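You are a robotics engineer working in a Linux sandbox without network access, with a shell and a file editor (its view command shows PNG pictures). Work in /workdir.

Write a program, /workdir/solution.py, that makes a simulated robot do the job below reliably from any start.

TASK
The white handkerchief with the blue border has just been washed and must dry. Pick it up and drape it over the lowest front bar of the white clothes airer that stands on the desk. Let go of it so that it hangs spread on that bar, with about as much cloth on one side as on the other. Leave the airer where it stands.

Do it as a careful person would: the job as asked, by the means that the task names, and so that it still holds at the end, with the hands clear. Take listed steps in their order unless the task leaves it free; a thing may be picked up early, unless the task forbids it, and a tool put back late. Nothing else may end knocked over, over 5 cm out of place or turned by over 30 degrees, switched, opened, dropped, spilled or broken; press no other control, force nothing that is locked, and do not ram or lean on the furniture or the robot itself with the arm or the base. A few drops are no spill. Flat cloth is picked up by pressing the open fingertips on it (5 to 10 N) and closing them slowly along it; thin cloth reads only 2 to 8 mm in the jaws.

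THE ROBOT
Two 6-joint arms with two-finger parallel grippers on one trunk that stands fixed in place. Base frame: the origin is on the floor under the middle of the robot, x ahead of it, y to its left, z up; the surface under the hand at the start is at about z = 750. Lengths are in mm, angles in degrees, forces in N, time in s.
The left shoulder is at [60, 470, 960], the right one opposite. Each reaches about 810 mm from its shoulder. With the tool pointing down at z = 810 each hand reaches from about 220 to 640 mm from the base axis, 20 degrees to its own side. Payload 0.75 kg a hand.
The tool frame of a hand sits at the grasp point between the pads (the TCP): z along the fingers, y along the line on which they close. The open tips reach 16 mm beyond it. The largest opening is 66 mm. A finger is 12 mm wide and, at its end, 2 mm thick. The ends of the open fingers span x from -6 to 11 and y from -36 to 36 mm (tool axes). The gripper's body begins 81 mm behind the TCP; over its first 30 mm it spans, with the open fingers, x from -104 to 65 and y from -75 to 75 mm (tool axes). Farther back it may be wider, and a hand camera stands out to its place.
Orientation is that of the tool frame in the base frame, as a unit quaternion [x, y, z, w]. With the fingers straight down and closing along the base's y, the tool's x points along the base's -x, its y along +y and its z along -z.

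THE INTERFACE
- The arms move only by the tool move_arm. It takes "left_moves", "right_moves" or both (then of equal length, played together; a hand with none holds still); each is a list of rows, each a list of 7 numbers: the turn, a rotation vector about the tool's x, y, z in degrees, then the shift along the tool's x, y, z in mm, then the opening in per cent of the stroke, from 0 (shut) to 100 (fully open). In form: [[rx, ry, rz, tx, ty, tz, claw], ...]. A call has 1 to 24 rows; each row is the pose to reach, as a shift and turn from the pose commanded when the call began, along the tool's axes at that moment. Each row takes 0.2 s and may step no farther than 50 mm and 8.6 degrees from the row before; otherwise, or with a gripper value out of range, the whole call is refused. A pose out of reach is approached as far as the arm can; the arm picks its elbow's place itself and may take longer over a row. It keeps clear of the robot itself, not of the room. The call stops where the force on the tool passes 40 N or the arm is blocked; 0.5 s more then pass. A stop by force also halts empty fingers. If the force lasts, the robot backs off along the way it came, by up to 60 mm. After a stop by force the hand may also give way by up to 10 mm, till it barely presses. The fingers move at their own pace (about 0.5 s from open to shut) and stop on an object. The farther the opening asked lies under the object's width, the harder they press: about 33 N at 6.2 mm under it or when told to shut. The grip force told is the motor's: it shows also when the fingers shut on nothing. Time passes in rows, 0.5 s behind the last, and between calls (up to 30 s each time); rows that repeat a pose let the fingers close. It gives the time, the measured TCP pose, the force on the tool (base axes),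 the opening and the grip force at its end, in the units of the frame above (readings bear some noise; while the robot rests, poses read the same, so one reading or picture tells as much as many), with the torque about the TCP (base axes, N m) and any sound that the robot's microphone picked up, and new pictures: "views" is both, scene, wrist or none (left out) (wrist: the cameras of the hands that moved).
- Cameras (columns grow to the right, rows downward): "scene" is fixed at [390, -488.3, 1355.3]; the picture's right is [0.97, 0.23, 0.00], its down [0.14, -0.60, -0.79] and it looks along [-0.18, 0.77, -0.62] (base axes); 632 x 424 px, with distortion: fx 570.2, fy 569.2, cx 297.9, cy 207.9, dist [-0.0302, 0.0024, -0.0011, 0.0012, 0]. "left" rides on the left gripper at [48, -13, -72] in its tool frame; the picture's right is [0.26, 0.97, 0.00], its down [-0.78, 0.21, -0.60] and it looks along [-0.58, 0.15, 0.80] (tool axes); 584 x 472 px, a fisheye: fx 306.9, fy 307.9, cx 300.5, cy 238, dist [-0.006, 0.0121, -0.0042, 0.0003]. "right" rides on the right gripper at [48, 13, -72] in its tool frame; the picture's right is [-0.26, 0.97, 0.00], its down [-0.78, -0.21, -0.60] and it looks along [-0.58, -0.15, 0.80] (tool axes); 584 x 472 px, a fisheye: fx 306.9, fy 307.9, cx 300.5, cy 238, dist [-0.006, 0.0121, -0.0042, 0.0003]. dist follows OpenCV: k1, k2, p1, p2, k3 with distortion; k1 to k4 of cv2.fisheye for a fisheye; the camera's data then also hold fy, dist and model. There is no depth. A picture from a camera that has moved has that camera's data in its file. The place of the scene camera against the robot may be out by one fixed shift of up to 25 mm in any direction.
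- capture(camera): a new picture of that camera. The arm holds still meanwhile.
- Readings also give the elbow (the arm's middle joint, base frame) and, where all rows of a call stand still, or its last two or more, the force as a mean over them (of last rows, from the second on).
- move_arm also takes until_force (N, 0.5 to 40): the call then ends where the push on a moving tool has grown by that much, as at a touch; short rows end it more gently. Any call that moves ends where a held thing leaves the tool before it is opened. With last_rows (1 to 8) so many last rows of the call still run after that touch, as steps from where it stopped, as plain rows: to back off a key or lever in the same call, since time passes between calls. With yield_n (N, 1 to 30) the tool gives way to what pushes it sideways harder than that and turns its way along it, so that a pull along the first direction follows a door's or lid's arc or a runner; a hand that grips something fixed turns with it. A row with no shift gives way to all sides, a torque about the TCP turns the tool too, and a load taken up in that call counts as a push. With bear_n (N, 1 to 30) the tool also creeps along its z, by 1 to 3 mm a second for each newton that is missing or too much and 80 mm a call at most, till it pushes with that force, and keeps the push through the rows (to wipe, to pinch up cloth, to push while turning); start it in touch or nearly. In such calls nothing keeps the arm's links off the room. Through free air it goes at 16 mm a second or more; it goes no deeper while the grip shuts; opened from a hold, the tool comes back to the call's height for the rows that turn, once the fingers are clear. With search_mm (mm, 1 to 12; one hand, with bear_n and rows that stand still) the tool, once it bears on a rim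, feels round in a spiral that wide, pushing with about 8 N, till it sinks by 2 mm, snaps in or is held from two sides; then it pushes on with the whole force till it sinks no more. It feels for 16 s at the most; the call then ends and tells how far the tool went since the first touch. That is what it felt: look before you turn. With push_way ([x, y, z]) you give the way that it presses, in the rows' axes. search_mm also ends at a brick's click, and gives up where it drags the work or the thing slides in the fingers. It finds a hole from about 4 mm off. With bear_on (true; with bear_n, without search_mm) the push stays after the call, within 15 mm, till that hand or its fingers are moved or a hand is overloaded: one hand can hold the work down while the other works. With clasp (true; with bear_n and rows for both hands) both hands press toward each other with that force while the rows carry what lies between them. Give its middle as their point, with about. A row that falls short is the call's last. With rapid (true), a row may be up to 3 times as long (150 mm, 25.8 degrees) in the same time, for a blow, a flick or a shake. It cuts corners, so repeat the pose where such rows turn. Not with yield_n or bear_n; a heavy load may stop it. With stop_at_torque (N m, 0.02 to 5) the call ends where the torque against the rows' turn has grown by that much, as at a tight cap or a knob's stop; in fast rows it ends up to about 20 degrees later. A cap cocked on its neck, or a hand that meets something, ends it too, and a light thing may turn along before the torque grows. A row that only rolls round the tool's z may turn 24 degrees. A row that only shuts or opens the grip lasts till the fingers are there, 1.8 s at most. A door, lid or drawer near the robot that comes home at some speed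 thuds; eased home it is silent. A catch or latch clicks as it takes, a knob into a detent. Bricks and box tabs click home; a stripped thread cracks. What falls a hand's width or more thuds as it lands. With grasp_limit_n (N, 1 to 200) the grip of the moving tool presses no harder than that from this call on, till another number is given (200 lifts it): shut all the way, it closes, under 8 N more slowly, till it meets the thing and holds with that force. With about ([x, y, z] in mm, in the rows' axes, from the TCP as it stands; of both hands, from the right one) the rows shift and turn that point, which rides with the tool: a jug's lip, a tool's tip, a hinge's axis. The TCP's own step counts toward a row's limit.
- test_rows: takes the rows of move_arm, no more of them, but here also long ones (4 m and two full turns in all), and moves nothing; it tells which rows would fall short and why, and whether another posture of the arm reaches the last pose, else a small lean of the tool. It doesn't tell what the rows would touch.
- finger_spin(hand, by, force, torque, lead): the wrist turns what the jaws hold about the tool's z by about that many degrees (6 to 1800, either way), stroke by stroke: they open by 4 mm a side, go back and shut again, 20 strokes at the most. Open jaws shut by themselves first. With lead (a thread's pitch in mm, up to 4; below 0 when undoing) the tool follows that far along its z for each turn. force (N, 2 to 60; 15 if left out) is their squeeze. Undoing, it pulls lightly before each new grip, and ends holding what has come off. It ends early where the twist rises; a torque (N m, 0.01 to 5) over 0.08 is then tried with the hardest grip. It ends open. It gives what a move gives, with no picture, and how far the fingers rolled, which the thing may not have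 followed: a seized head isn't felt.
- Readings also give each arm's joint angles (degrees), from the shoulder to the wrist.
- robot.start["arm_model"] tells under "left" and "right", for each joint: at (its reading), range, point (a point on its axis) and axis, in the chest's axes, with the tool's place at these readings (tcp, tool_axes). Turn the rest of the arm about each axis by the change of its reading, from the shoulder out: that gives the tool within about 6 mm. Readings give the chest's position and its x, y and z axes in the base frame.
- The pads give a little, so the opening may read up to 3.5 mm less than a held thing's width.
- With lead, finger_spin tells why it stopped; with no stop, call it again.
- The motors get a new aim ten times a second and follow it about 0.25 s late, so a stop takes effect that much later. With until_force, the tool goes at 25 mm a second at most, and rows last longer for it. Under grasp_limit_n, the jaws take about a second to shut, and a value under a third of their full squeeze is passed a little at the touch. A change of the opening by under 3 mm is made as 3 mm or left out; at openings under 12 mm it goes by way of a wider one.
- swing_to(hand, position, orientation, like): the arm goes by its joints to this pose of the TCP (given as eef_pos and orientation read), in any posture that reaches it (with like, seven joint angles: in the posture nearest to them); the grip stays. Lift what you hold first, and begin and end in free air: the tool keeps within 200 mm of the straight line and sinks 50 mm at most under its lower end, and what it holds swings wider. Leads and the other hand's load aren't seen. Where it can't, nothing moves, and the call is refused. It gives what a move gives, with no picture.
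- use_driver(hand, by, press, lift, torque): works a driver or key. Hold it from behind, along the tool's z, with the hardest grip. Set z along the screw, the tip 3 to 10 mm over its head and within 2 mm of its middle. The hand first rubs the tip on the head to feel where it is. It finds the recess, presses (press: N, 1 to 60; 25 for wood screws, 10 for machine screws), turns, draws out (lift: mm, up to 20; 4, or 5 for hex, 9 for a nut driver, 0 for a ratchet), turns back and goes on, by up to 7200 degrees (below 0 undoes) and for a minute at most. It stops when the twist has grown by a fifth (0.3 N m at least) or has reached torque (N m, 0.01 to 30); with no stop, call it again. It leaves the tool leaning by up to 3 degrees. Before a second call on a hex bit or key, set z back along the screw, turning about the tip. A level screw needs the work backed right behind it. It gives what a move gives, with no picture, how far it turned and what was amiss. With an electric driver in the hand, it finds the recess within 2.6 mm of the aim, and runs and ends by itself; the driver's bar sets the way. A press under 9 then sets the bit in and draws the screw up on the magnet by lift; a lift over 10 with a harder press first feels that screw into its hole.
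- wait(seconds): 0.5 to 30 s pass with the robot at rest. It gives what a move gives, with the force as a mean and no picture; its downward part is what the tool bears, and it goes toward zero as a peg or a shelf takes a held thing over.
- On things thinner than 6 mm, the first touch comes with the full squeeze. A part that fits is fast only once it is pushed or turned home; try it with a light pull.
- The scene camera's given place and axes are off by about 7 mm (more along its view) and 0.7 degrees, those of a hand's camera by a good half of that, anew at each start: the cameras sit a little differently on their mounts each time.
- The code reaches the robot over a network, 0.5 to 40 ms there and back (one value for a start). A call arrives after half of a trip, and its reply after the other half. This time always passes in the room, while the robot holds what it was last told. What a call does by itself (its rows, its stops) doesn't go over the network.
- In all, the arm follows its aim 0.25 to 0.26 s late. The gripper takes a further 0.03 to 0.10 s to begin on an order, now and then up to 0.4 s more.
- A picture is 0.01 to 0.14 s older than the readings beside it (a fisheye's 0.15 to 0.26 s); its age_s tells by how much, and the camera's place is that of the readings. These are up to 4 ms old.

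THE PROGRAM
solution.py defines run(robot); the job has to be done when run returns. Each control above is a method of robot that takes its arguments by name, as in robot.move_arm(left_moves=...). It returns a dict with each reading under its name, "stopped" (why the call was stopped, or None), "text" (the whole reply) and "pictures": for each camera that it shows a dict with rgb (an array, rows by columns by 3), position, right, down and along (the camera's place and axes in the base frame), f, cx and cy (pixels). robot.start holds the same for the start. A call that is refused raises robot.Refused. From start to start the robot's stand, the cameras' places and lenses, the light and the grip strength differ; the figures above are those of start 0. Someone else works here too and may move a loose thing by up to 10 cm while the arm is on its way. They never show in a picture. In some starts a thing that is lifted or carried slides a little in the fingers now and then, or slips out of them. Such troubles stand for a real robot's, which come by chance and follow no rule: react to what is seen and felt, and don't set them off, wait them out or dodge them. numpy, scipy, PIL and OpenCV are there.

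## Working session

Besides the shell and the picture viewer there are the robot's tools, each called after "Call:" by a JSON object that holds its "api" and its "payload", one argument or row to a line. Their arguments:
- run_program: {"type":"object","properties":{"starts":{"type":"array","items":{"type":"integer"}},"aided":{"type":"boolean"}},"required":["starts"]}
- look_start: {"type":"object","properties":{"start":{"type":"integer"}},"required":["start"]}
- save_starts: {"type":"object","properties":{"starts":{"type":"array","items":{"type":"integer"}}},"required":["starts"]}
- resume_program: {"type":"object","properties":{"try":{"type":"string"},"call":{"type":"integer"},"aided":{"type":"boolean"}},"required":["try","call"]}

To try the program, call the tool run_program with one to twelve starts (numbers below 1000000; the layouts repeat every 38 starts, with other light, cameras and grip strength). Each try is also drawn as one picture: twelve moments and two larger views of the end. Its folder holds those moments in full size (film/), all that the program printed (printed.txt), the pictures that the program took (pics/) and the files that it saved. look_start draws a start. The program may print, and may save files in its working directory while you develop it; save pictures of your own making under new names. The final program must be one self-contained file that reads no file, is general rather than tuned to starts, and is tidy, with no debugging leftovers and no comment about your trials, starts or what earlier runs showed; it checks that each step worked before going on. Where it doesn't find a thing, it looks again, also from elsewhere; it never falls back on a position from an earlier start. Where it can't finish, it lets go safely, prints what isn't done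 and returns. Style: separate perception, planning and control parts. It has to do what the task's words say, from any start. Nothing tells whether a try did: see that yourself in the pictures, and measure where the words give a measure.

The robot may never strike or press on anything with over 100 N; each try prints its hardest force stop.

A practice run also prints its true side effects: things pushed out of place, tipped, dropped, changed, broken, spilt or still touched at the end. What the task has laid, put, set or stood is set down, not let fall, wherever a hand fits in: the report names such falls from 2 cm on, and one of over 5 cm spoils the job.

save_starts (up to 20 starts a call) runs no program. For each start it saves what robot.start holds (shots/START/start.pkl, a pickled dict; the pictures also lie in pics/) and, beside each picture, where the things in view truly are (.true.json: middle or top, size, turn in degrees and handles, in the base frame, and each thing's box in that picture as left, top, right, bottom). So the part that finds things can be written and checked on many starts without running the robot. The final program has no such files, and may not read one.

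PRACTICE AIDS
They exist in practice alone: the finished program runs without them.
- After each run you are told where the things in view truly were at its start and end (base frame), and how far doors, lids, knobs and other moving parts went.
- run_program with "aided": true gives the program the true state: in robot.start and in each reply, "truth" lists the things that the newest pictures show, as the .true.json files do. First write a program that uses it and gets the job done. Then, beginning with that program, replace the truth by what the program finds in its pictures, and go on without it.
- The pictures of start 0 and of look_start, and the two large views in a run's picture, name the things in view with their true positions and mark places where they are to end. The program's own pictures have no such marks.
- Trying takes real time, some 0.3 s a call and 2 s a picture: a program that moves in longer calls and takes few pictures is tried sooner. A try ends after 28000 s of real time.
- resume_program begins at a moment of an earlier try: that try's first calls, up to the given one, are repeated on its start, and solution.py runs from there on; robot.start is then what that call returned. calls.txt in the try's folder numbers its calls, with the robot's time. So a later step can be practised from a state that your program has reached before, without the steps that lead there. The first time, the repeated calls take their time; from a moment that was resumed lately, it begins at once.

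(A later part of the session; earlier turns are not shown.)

```bash
cd /workdir && python3 - <<'E'
from PIL import Image, ImageDraw
import glob
W,H=420,282
m=Image.new('RGB',(W*4,H*3))
for i,s in enumerate(range(300,312)):
    f=sorted(glob.glob(f'runs/034_start{s}/film/11_*.png'))[-1]
    im=Image.open(f).convert('RGB'); im.thumbnail((W,H))
    ImageDraw.Draw(im).text((4,4),str(s),fill='yellow')
    m.paste(im,((i%4)*W,(i//4)*H))
m.save('ends_034.png')
E
cmp solution.py runs/034_start310/solution.py && echo same
```

```text
same
```

View /workdir/ends_034.png

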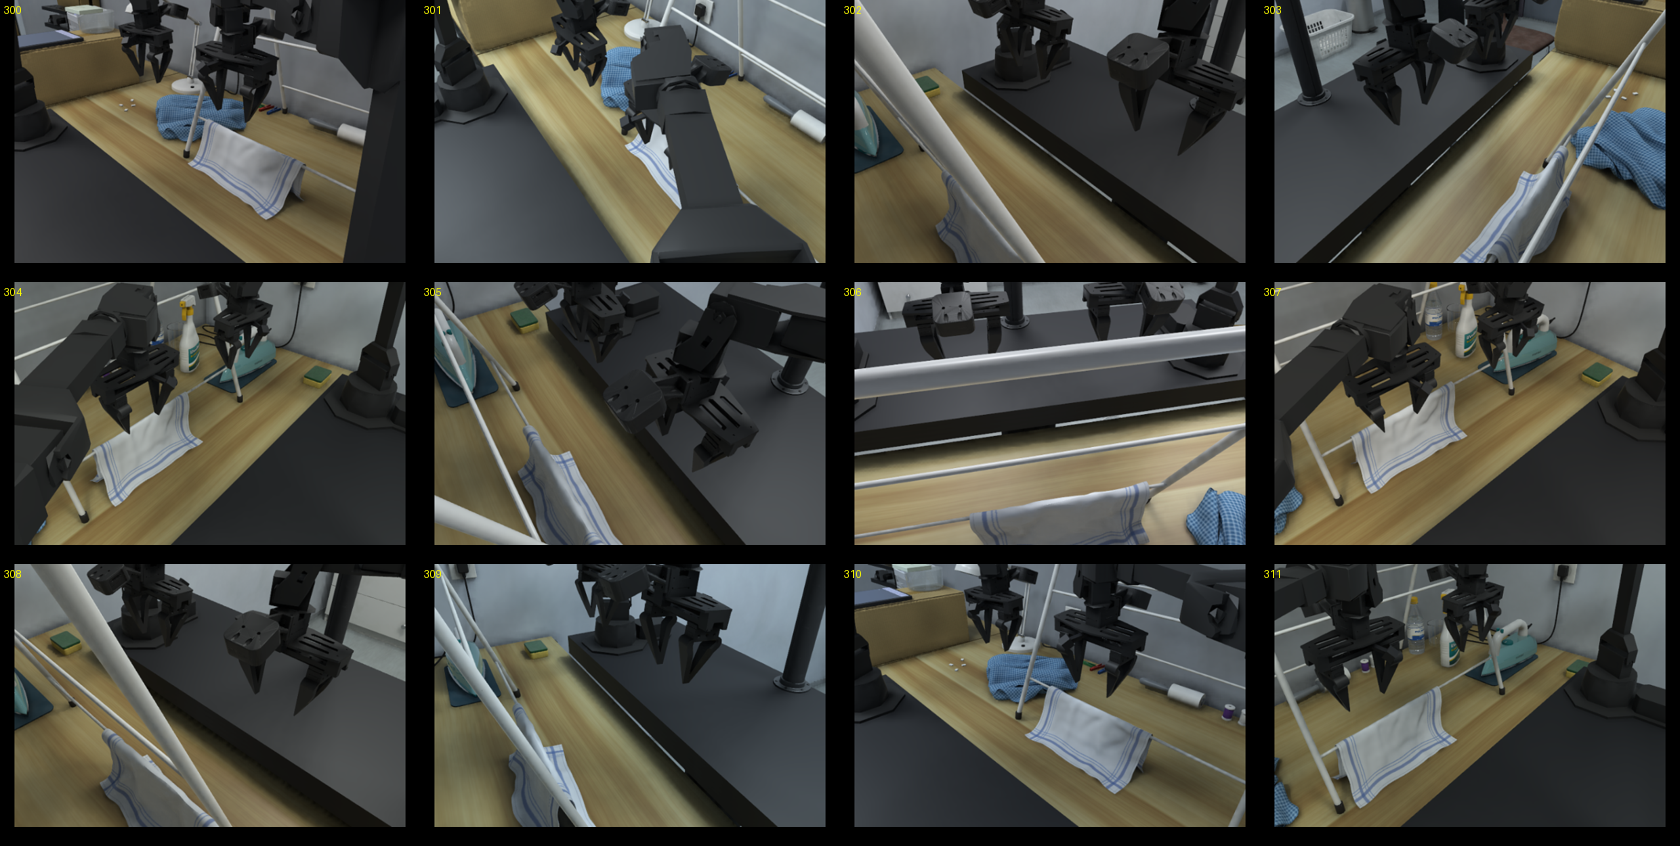

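Call:
{"api": "run_program", "payload": {
  "starts": [1733,4711,9002,25519,58213,90417,143906,277781,418650,602347,777215,951138]
}}

```text
start 1733: the program ran to its end; ended at 71 s after 32 calls; force stops 0; side effects: none; picture: runs/035_start1733/film.png
truly, at the start (base frame, mm): white handkerchief middle [292.0, -49.0, 750.0], its own corners [[142.0, 93.0, 721.0], [147.0, -207.0, 742.0], [451.0, -192.0, 751.0], [428.0, 118.0, 751.0]], 93% lying open
truly, at the end (base frame, mm): white handkerchief middle [443.0, -8.0, 804.0], its own corners [[389.0, 156.0, 752.0], [366.0, -146.0, 753.0], [482.0, -163.0, 751.0], [492.0, 147.0, 754.0]], 38% lying open
truly, parts that move: lint roller drum turns from 0 (shut) to 360 (open) degrees: -0 at the start, -0 to -0 on the way, -0 at the end; blue peg arm turns from 0 (shut) to 22 (open) degrees: -0 at the start, -0 to -0 on the way, -0 at the end; red peg arm turns from 0 (shut) to 22 (open) degrees: -0 at the start, -0 to -0 on the way, -0 at the end; green peg arm turns from 0 (shut) to 22 (open) degrees: -0 at the start, -0 to -0 on the way, -0 at the end
Done, the handkerchief hangs: 100% of its width lies on the bar, 49% of its length on the near side.

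start 4711: the program ran to its end; ended at 74 s after 34 calls; force stops 0; side effects: none; picture: runs/035_start4711/film.png
truly, at the start (base frame, mm): white handkerchief middle [292.0, -49.0, 750.0], its own corners [[142.0, 93.0, 721.0], [147.0, -207.0, 742.0], [451.0, -192.0, 751.0], [428.0, 118.0, 751.0]], 93% lying open; blue check shirt middle [602.0, 367.0, 767.0], its own corners (two of the hem, then the upper outer ends) [[647.0, 188.0, 761.0], [792.0, 419.0, 753.0], [679.0, 493.0, 754.0], [498.0, 238.0, 751.0]], the middle of its top edge [708.0, 302.0, 751.0], 32% lying open
truly, at the end (base frame, mm): white handkerchief middle [438.0, -14.0, 805.0], its own corners [[359.0, 141.0, 754.0], [359.0, -159.0, 753.0], [487.0, -158.0, 751.0], [465.0, 134.0, 753.0]], 38% lying open
truly, parts that move: spray bottle trigger turns from 0 (shut) to 20 (open) degrees: -0 at the start, -0 to -0 on the way, -0 at the end; lint roller drum turns from 0 (shut) to 360 (open) degrees: -0 at the start, -0 to -0 on the way, -0 at the end; blue peg arm turns from 0 (shut) to 22 (open) degrees: -0 at the start, -0 to -0 on the way, -0 at the end; red peg arm turns from 0 (shut) to 22 (open) degrees: -0 at the start, -0 to -0 on the way, -0 at the end; green peg arm turns from 0 (shut) to 22 (open) degrees: -0 at the start, -0 to -0 on the way, -0 at the end
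Done, the handkerchief hangs: 97% of its width lies on the bar, 52% of its length on the near side.

start 9002: the program ran to its end; ended at 74 s after 31 calls; force stops 0; side effects: none; picture: runs/035_start9002/film.png
truly, at the start (base frame, mm): white handkerchief middle [292.0, -49.0, 750.0], its own corners [[142.0, 93.0, 721.0], [147.0, -207.0, 742.0], [451.0, -192.0, 751.0], [428.0, 118.0, 751.0]], 93% lying open; blue check shirt middle [602.0, 367.0, 767.0], its own corners (two of the hem, then the upper outer ends) [[647.0, 188.0, 761.0], [792.0, 419.0, 753.0], [679.0, 493.0, 754.0], [498.0, 238.0, 751.0]], the middle of its top edge [708.0, 302.0, 751.0], 32% lying open
truly, at the end (base frame, mm): white handkerchief middle [440.0, -17.0, 805.0], its own corners [[363.0, 138.0, 754.0], [361.0, -163.0, 753.0], [485.0, -161.0, 751.0], [457.0, 128.0, 753.0]], 38% lying open
truly, parts that move: lint roller drum turns from 0 (shut) to 360 (open) degrees: -0 at the start, -0 to -0 on the way, -0 at the end; blue peg arm turns from 0 (shut) to 22 (open) degrees: -0 at the start, -0 to -0 on the way, -0 at the end; red peg arm turns from 0 (shut) to 22 (open) degrees: -0 at the start, -0 to -0 on the way, -0 at the end; green peg arm turns from 0 (shut) to 22 (open) degrees: -0 at the start, -0 to -0 on the way, -0 at the end
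Done, the handkerchief hangs: 97% of its width lies on the bar, 52% of its length on the near side.

start 25519: the program ran to its end; ended at 69 s after 31 calls; force stops 0; side effects: none; picture: runs/035_start25519/film.png
truly, at the start (base frame, mm): white handkerchief middle [292.0, 1.0, 750.0], its own corners [[142.0, 143.0, 721.0], [147.0, -157.0, 742.0], [451.0, -142.0, 751.0], [428.0, 168.0, 751.0]], 93% lying open
truly, at the end (base frame, mm): white handkerchief middle [444.0, 5.0, 804.0], its own corners [[382.0, 165.0, 752.0], [372.0, -137.0, 752.0], [488.0, -149.0, 751.0], [501.0, 161.0, 754.0]], 39% lying open
truly, parts that move: lint roller drum turns from 0 (shut) to 360 (open) degrees: -0 at the start, -0 to -0 on the way, -0 at the end; blue peg arm turns from 0 (shut) to 22 (open) degrees: -0 at the start, -0 to -0 on the way, -0 at the end; red peg arm turns from 0 (shut) to 22 (open) degrees: -0 at the start, -0 to -0 on the way, -0 at the end; green peg arm turns from 0 (shut) to 22 (open) degrees: -0 at the start, -0 to -0 on the way, -0 at the end
Done, the handkerchief hangs: 98% of its width lies on the bar, 49% of its length on the near side.

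start 58213: the program ran to its end; ended at 70 s after 32 calls; force stops 0; side effects: none; picture: runs/035_start58213/film.png
truly, at the start (base frame, mm): white handkerchief middle [292.0, -49.0, 750.0], its own corners [[142.0, 93.0, 721.0], [147.0, -207.0, 742.0], [451.0, -192.0, 751.0], [428.0, 118.0, 751.0]], 93% lying open; spray bottle trigger middle [667.0, -451.0, 975.0], turned to -0.0 degrees (shut 0.0, open 20.0); blue check shirt middle [602.0, 367.0, 767.0], its own corners (two of the hem, then the upper outer ends) [[647.0, 188.0, 761.0], [792.0, 419.0, 753.0], [679.0, 493.0, 754.0], [498.0, 238.0, 751.0]], the middle of its top edge [708.0, 302.0, 751.0], 32% lying open; clothes airer middle [645.0, -120.0, 1399.0], turned -90.0 degrees
truly, at the end (base frame, mm): white handkerchief middle [437.0, -19.0, 804.0], its own corners [[364.0, 139.0, 754.0], [358.0, -161.0, 752.0], [470.0, -165.0, 751.0], [474.0, 137.0, 756.0]], 36% lying open
truly, parts that move: spray bottle trigger turns from 0 (shut) to 20 (open) degrees: -0 at the start, -0 to -0 on the way, -0 at the end; lint roller drum turns from 0 (shut) to 360 (open) degrees: -0 at the start, -0 to -0 on the way, -0 at the end; blue peg arm turns from 0 (shut) to 22 (open) degrees: -0 at the start, -0 to -0 on the way, -0 at the end; red peg arm turns from 0 (shut) to 22 (open) degrees: -0 at the start, -0 to -0 on the way, -0 at the end; green peg arm turns from 0 (shut) to 22 (open) degrees: -0 at the start, -0 to -0 on the way, -0 at the end
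Done, the handkerchief hangs: 102% of its width lies on the bar, 53% of its length on the near side.

start 90417: the program ran to its end; ended at 71 s after 32 calls; force stops 0; side effects: none; picture: runs/035_start90417/film.png
truly, at the start (base frame, mm): white handkerchief middle [292.0, 1.0, 750.0], its own corners [[142.0, 143.0, 721.0], [147.0, -157.0, 742.0], [451.0, -142.0, 751.0], [428.0, 168.0, 751.0]], 93% lying open; spray bottle trigger middle [667.0, -401.0, 975.0], turned to -0.0 degrees (shut 0.0, open 20.0)
truly, at the end (base frame, mm): white handkerchief middle [447.0, -7.0, 804.0], its own corners [[386.0, 149.0, 752.0], [381.0, -154.0, 752.0], [493.0, -155.0, 751.0], [497.0, 151.0, 752.0]], 37% lying open
truly, parts that move: spray bottle trigger turns from 0 (shut) to 20 (open) degrees: -0 at the start, -0 to -0 on the way, -0 at the end; lint roller drum turns from 0 (shut) to 360 (open) degrees: -0 at the start, -0 to -0 on the way, -0 at the end; blue peg arm turns from 0 (shut) to 22 (open) degrees: -0 at the start, -0 to -0 on the way, -0 at the end; red peg arm turns from 0 (shut) to 22 (open) degrees: -0 at the start, -0 to -0 on the way, -0 at the end; green peg arm turns from 0 (shut) to 22 (open) degrees: -0 at the start, -0 to -0 on the way, -0 at the end
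Done, the handkerchief hangs: 103% of its width lies on the bar, 47% of its length on the near side.

start 143906: the program ran to its end; ended at 70 s after 32 calls; force stops 0; side effects: none; picture: runs/035_start143906/film.png
truly, at the start (base frame, mm): white handkerchief middle [292.0, 1.0, 750.0], its own corners [[142.0, 143.0, 721.0], [147.0, -157.0, 742.0], [451.0, -142.0, 751.0], [428.0, 168.0, 751.0]], 93% lying open; blue check shirt middle [602.0, 417.0, 767.0], its own corners (two of the hem, then the upper outer ends) [[647.0, 238.0, 761.0], [792.0, 469.0, 753.0], [679.0, 543.0, 754.0], [498.0, 288.0, 751.0]], the middle of its top edge [708.0, 352.0, 751.0], 32% lying open
truly, at the end (base frame, mm): white handkerchief middle [445.0, -3.0, 805.0], its own corners [[381.0, 156.0, 753.0], [371.0, -144.0, 752.0], [478.0, -157.0, 751.0], [496.0, 150.0, 754.0]], 37% lying open
truly, parts that move: lint roller drum turns from 0 (shut) to 360 (open) degrees: -0 at the start, -0 to -0 on the way, -0 at the end; blue peg arm turns from 0 (shut) to 22 (open) degrees: -0 at the start, -0 to -0 on the way, -0 at the end; red peg arm turns from 0 (shut) to 22 (open) degrees: -0 at the start, -0 to -0 on the way, -0 at the end; green peg arm turns from 0 (shut) to 22 (open) degrees: -0 at the start, -0 to -0 on the way, -0 at the end
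Done, the handkerchief hangs: 100% of its width lies on the bar, 49% of its length on the near side.

start 277781: the program ran to its end; ended at 75 s after 32 calls; force stops 0; side effects: none; picture: runs/035_start277781/film.png
truly, at the start (base frame, mm): white handkerchief middle [242.0, -49.0, 750.0], its own corners [[92.0, 93.0, 721.0], [97.0, -207.0, 742.0], [401.0, -192.0, 751.0], [378.0, 118.0, 751.0]], 93% lying open; blue check shirt middle [552.0, 367.0, 767.0], its own corners (two of the hem, then the upper outer ends) [[597.0, 188.0, 761.0], [742.0, 419.0, 753.0], [629.0, 493.0, 754.0], [448.0, 238.0, 751.0]], the middle of its top edge [658.0, 302.0, 751.0], 32% lying open; clothes airer middle [595.0, -120.0, 1399.0], turned -90.0 degrees
truly, at the end (base frame, mm): white handkerchief middle [391.0, -26.0, 805.0], its own corners [[317.0, 130.0, 754.0], [316.0, -173.0, 753.0], [430.0, -172.0, 751.0], [429.0, 131.0, 756.0]], 38% lying open
truly, parts that move: lint roller drum turns from 0 (shut) to 360 (open) degrees: -0 at the start, -0 to -0 on the way, -0 at the end; blue peg arm turns from 0 (shut) to 22 (open) degrees: -0 at the start, -0 to -0 on the way, -0 at the end; red peg arm turns from 0 (shut) to 22 (open) degrees: -0 at the start, -0 to -0 on the way, -0 at the end; green peg arm turns from 0 (shut) to 22 (open) degrees: -0 at the start, -0 to -0 on the way, -0 at the end
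Done, the handkerchief hangs: 104% of its width lies on the bar, 52% of its length on the near side.

start 418650: the program ran to its end; ended at 75 s after 32 calls; force stops 0; side effects: none; picture: runs/035_start418650/film.png
truly, at the start (base frame, mm): white handkerchief middle [242.0, -49.0, 750.0], its own corners [[92.0, 93.0, 721.0], [97.0, -207.0, 742.0], [401.0, -192.0, 751.0], [378.0, 118.0, 751.0]], 93% lying open; blue check shirt middle [551.0, 367.0, 767.0], its own corners (two of the hem, then the upper outer ends) [[597.0, 188.0, 761.0], [742.0, 419.0, 753.0], [629.0, 493.0, 754.0], [448.0, 239.0, 751.0]], the middle of its top edge [658.0, 302.0, 751.0], 32% lying open
truly, at the end (base frame, mm): white handkerchief middle [401.0, -19.0, 805.0], its own corners [[338.0, 132.0, 752.0], [343.0, -172.0, 752.0], [473.0, -157.0, 751.0], [451.0, 148.0, 754.0]], 39% lying open
truly, parts that move: lint roller drum turns from 0 (shut) to 360 (open) degrees: -0 at the start, -0 to -0 on the way, -0 at the end; blue peg arm turns from 0 (shut) to 22 (open) degrees: -0 at the start, -0 to -0 on the way, -0 at the end; red peg arm turns from 0 (shut) to 22 (open) degrees: -0 at the start, -0 to -0 on the way, -0 at the end; green peg arm turns from 0 (shut) to 22 (open) degrees: -0 at the start, -0 to -0 on the way, -0 at the end
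Done, the handkerchief hangs: 101% of its width lies on the bar, 45% of its length on the near side.

start 602347: the program ran to its end; ended at 74 s after 32 calls; force stops 0; side effects: none; picture: runs/035_start602347/film.png
truly, at the start (base frame, mm): white handkerchief middle [292.0, 1.0, 750.0], its own corners [[142.0, 143.0, 721.0], [147.0, -157.0, 742.0], [451.0, -142.0, 751.0], [428.0, 168.0, 751.0]], 93% lying open; blue check shirt middle [602.0, 417.0, 767.0], its own corners (two of the hem, then the upper outer ends) [[647.0, 238.0, 761.0], [792.0, 469.0, 753.0], [679.0, 543.0, 754.0], [498.0, 288.0, 751.0]], the middle of its top edge [708.0, 352.0, 751.0], 32% lying open
truly, at the end (base frame, mm): white handkerchief middle [437.0, 3.0, 804.0], its own corners [[366.0, 163.0, 753.0], [357.0, -136.0, 752.0], [455.0, -141.0, 751.0], [489.0, 153.0, 753.0]], 36% lying open
truly, parts that move: lint roller drum turns from 0 (shut) to 360 (open) degrees: -0 at the start, -0 to -0 on the way, -0 at the end; blue peg arm turns from 0 (shut) to 22 (open) degrees: -0 at the start, -0 to -0 on the way, -0 at the end; red peg arm turns from 0 (shut) to 22 (open) degrees: -0 at the start, -0 to -0 on the way, -0 at the end; green peg arm turns from 0 (shut) to 22 (open) degrees: -0 at the start, -0 to -0 on the way, -0 at the end
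Done, the handkerchief hangs: 100% of its width lies on the bar, 52% of its length on the near side.

start 777215: the program ran to its end; ended at 73 s after 34 calls; force stops 0; side effects: none; picture: runs/035_start777215/film.png
truly, at the start (base frame, mm): white handkerchief middle [242.0, -49.0, 750.0], its own corners [[92.0, 93.0, 721.0], [97.0, -207.0, 742.0], [401.0, -192.0, 751.0], [378.0, 118.0, 751.0]], 93% lying open
truly, at the end (base frame, mm): white handkerchief middle [393.0, -22.0, 805.0], its own corners [[330.0, 139.0, 752.0], [317.0, -163.0, 753.0], [444.0, -172.0, 755.0], [440.0, 129.0, 753.0]], 38% lying open
truly, parts that move: lint roller drum turns from 0 (shut) to 360 (open) degrees: -0 at the start, -0 to -0 on the way, -0 at the end; blue peg arm turns from 0 (shut) to 22 (open) degrees: -0 at the start, -0 to -0 on the way, -0 at the end; red peg arm turns from 0 (shut) to 22 (open) degrees: -0 at the start, -0 to -0 on the way, -0 at the end; green peg arm turns from 0 (shut) to 22 (open) degrees: -0 at the start, -0 to -0 on the way, -0 at the end
Done, the handkerchief hangs: 106% of its width lies on the bar, 51% of its length on the near side.

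start 951138: the program ran to its end; ended at 85 s after 33 calls; force stops 0; side effects: none; picture: runs/035_start951138/film.png
truly, at the start (base frame, mm): white handkerchief middle [292.0, -49.0, 750.0], its own corners [[142.0, 93.0, 721.0], [147.0, -207.0, 742.0], [451.0, -192.0, 751.0], [428.0, 118.0, 751.0]], 93% lying open
truly, at the end (base frame, mm): white handkerchief middle [442.0, -4.0, 804.0], its own corners [[386.0, 158.0, 751.0], [368.0, -143.0, 752.0], [490.0, -159.0, 751.0], [483.0, 150.0, 752.0]], 38% lying open
truly, parts that move: lint roller drum turns from 0 (shut) to 360 (open) degrees: -0 at the start, -0 to -0 on the way, -0 at the end; blue peg arm turns from 0 (shut) to 22 (open) degrees: -0 at the start, -0 to -0 on the way, -0 at the end; red peg arm turns from 0 (shut) to 22 (open) degrees: -0 at the start, -0 to -0 on the way, -0 at the end; green peg arm turns from 0 (shut) to 22 (open) degrees: -0 at the start, -0 to -0 on the way, -0 at the end
Done, the handkerchief hangs: 100% of its width lies on the bar, 48% of its length on the near side.
```

```bash
cd /workdir && python3 - <<'E'
from PIL import Image, ImageDraw
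import glob
W,H=420,282
m=Image.new('RGB',(W*4,H*3))
for i,s in enumerate([1733,4711,9002,25519,58213,90417,143906,277781,418650,602347,777215,951138]):
    im=Image.open(f'runs/035_start{s}/film.png').convert('RGB')
    w,h=im.size
    im=im.crop((w//2,600,w,h)); im.thumbnail((W,H))
    ImageDraw.Draw(im).text((4,4),str(s),fill='yellow')
    m.paste(im,((i%4)*W,(i//4)*H))
m.save('ends_035.png')
E
cmp solution.py runs/035_start951138/solution.py && echo same
```

```text
same
```

View /workdir/ends_035.png

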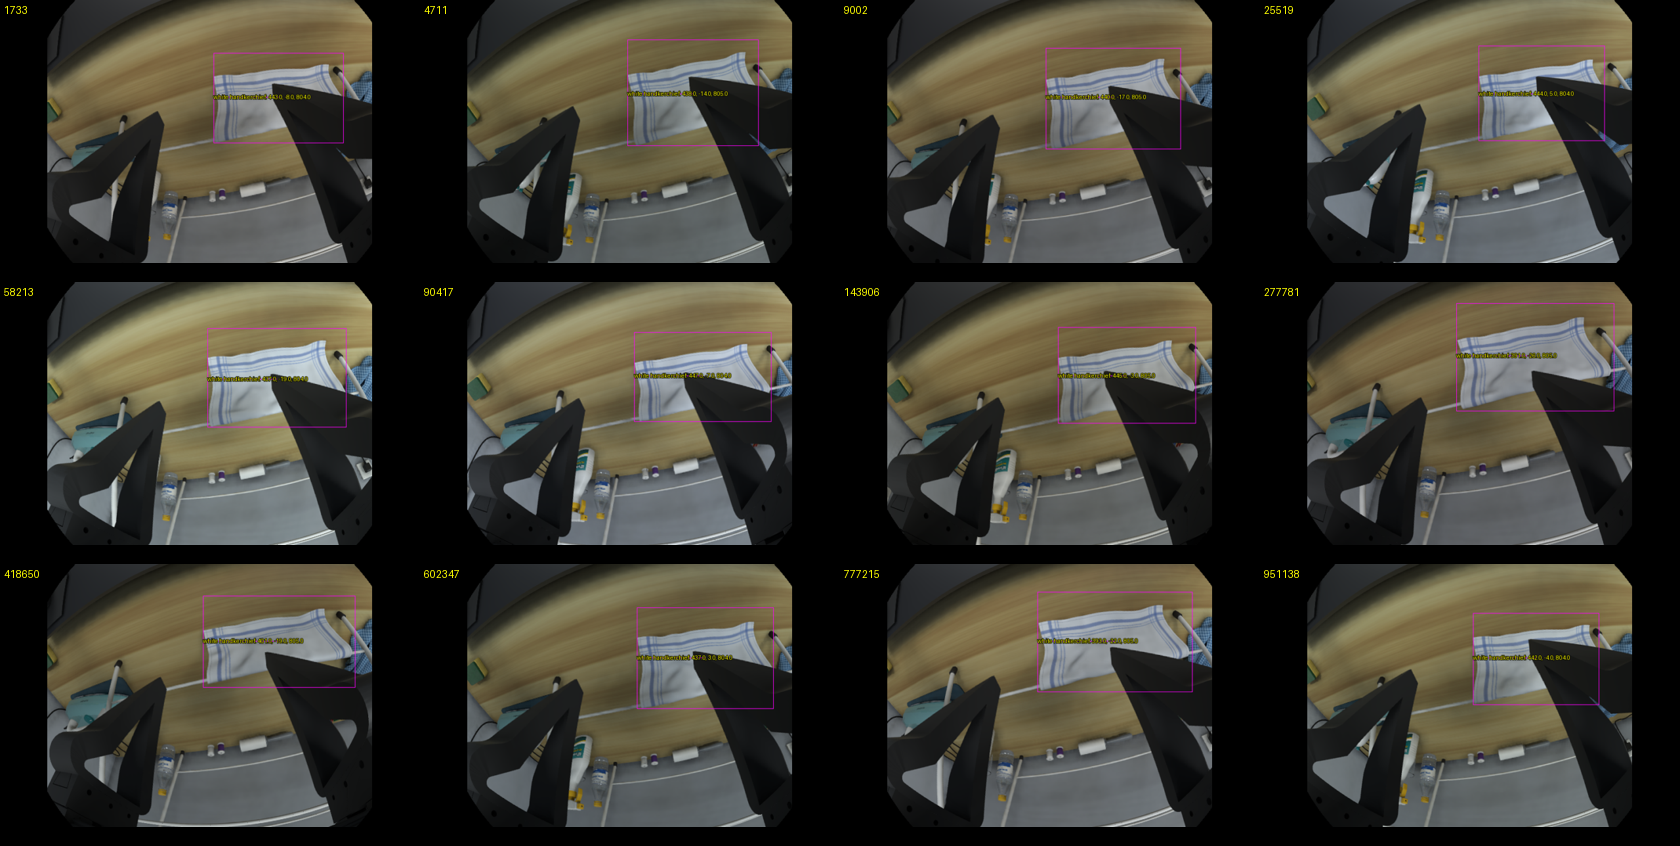

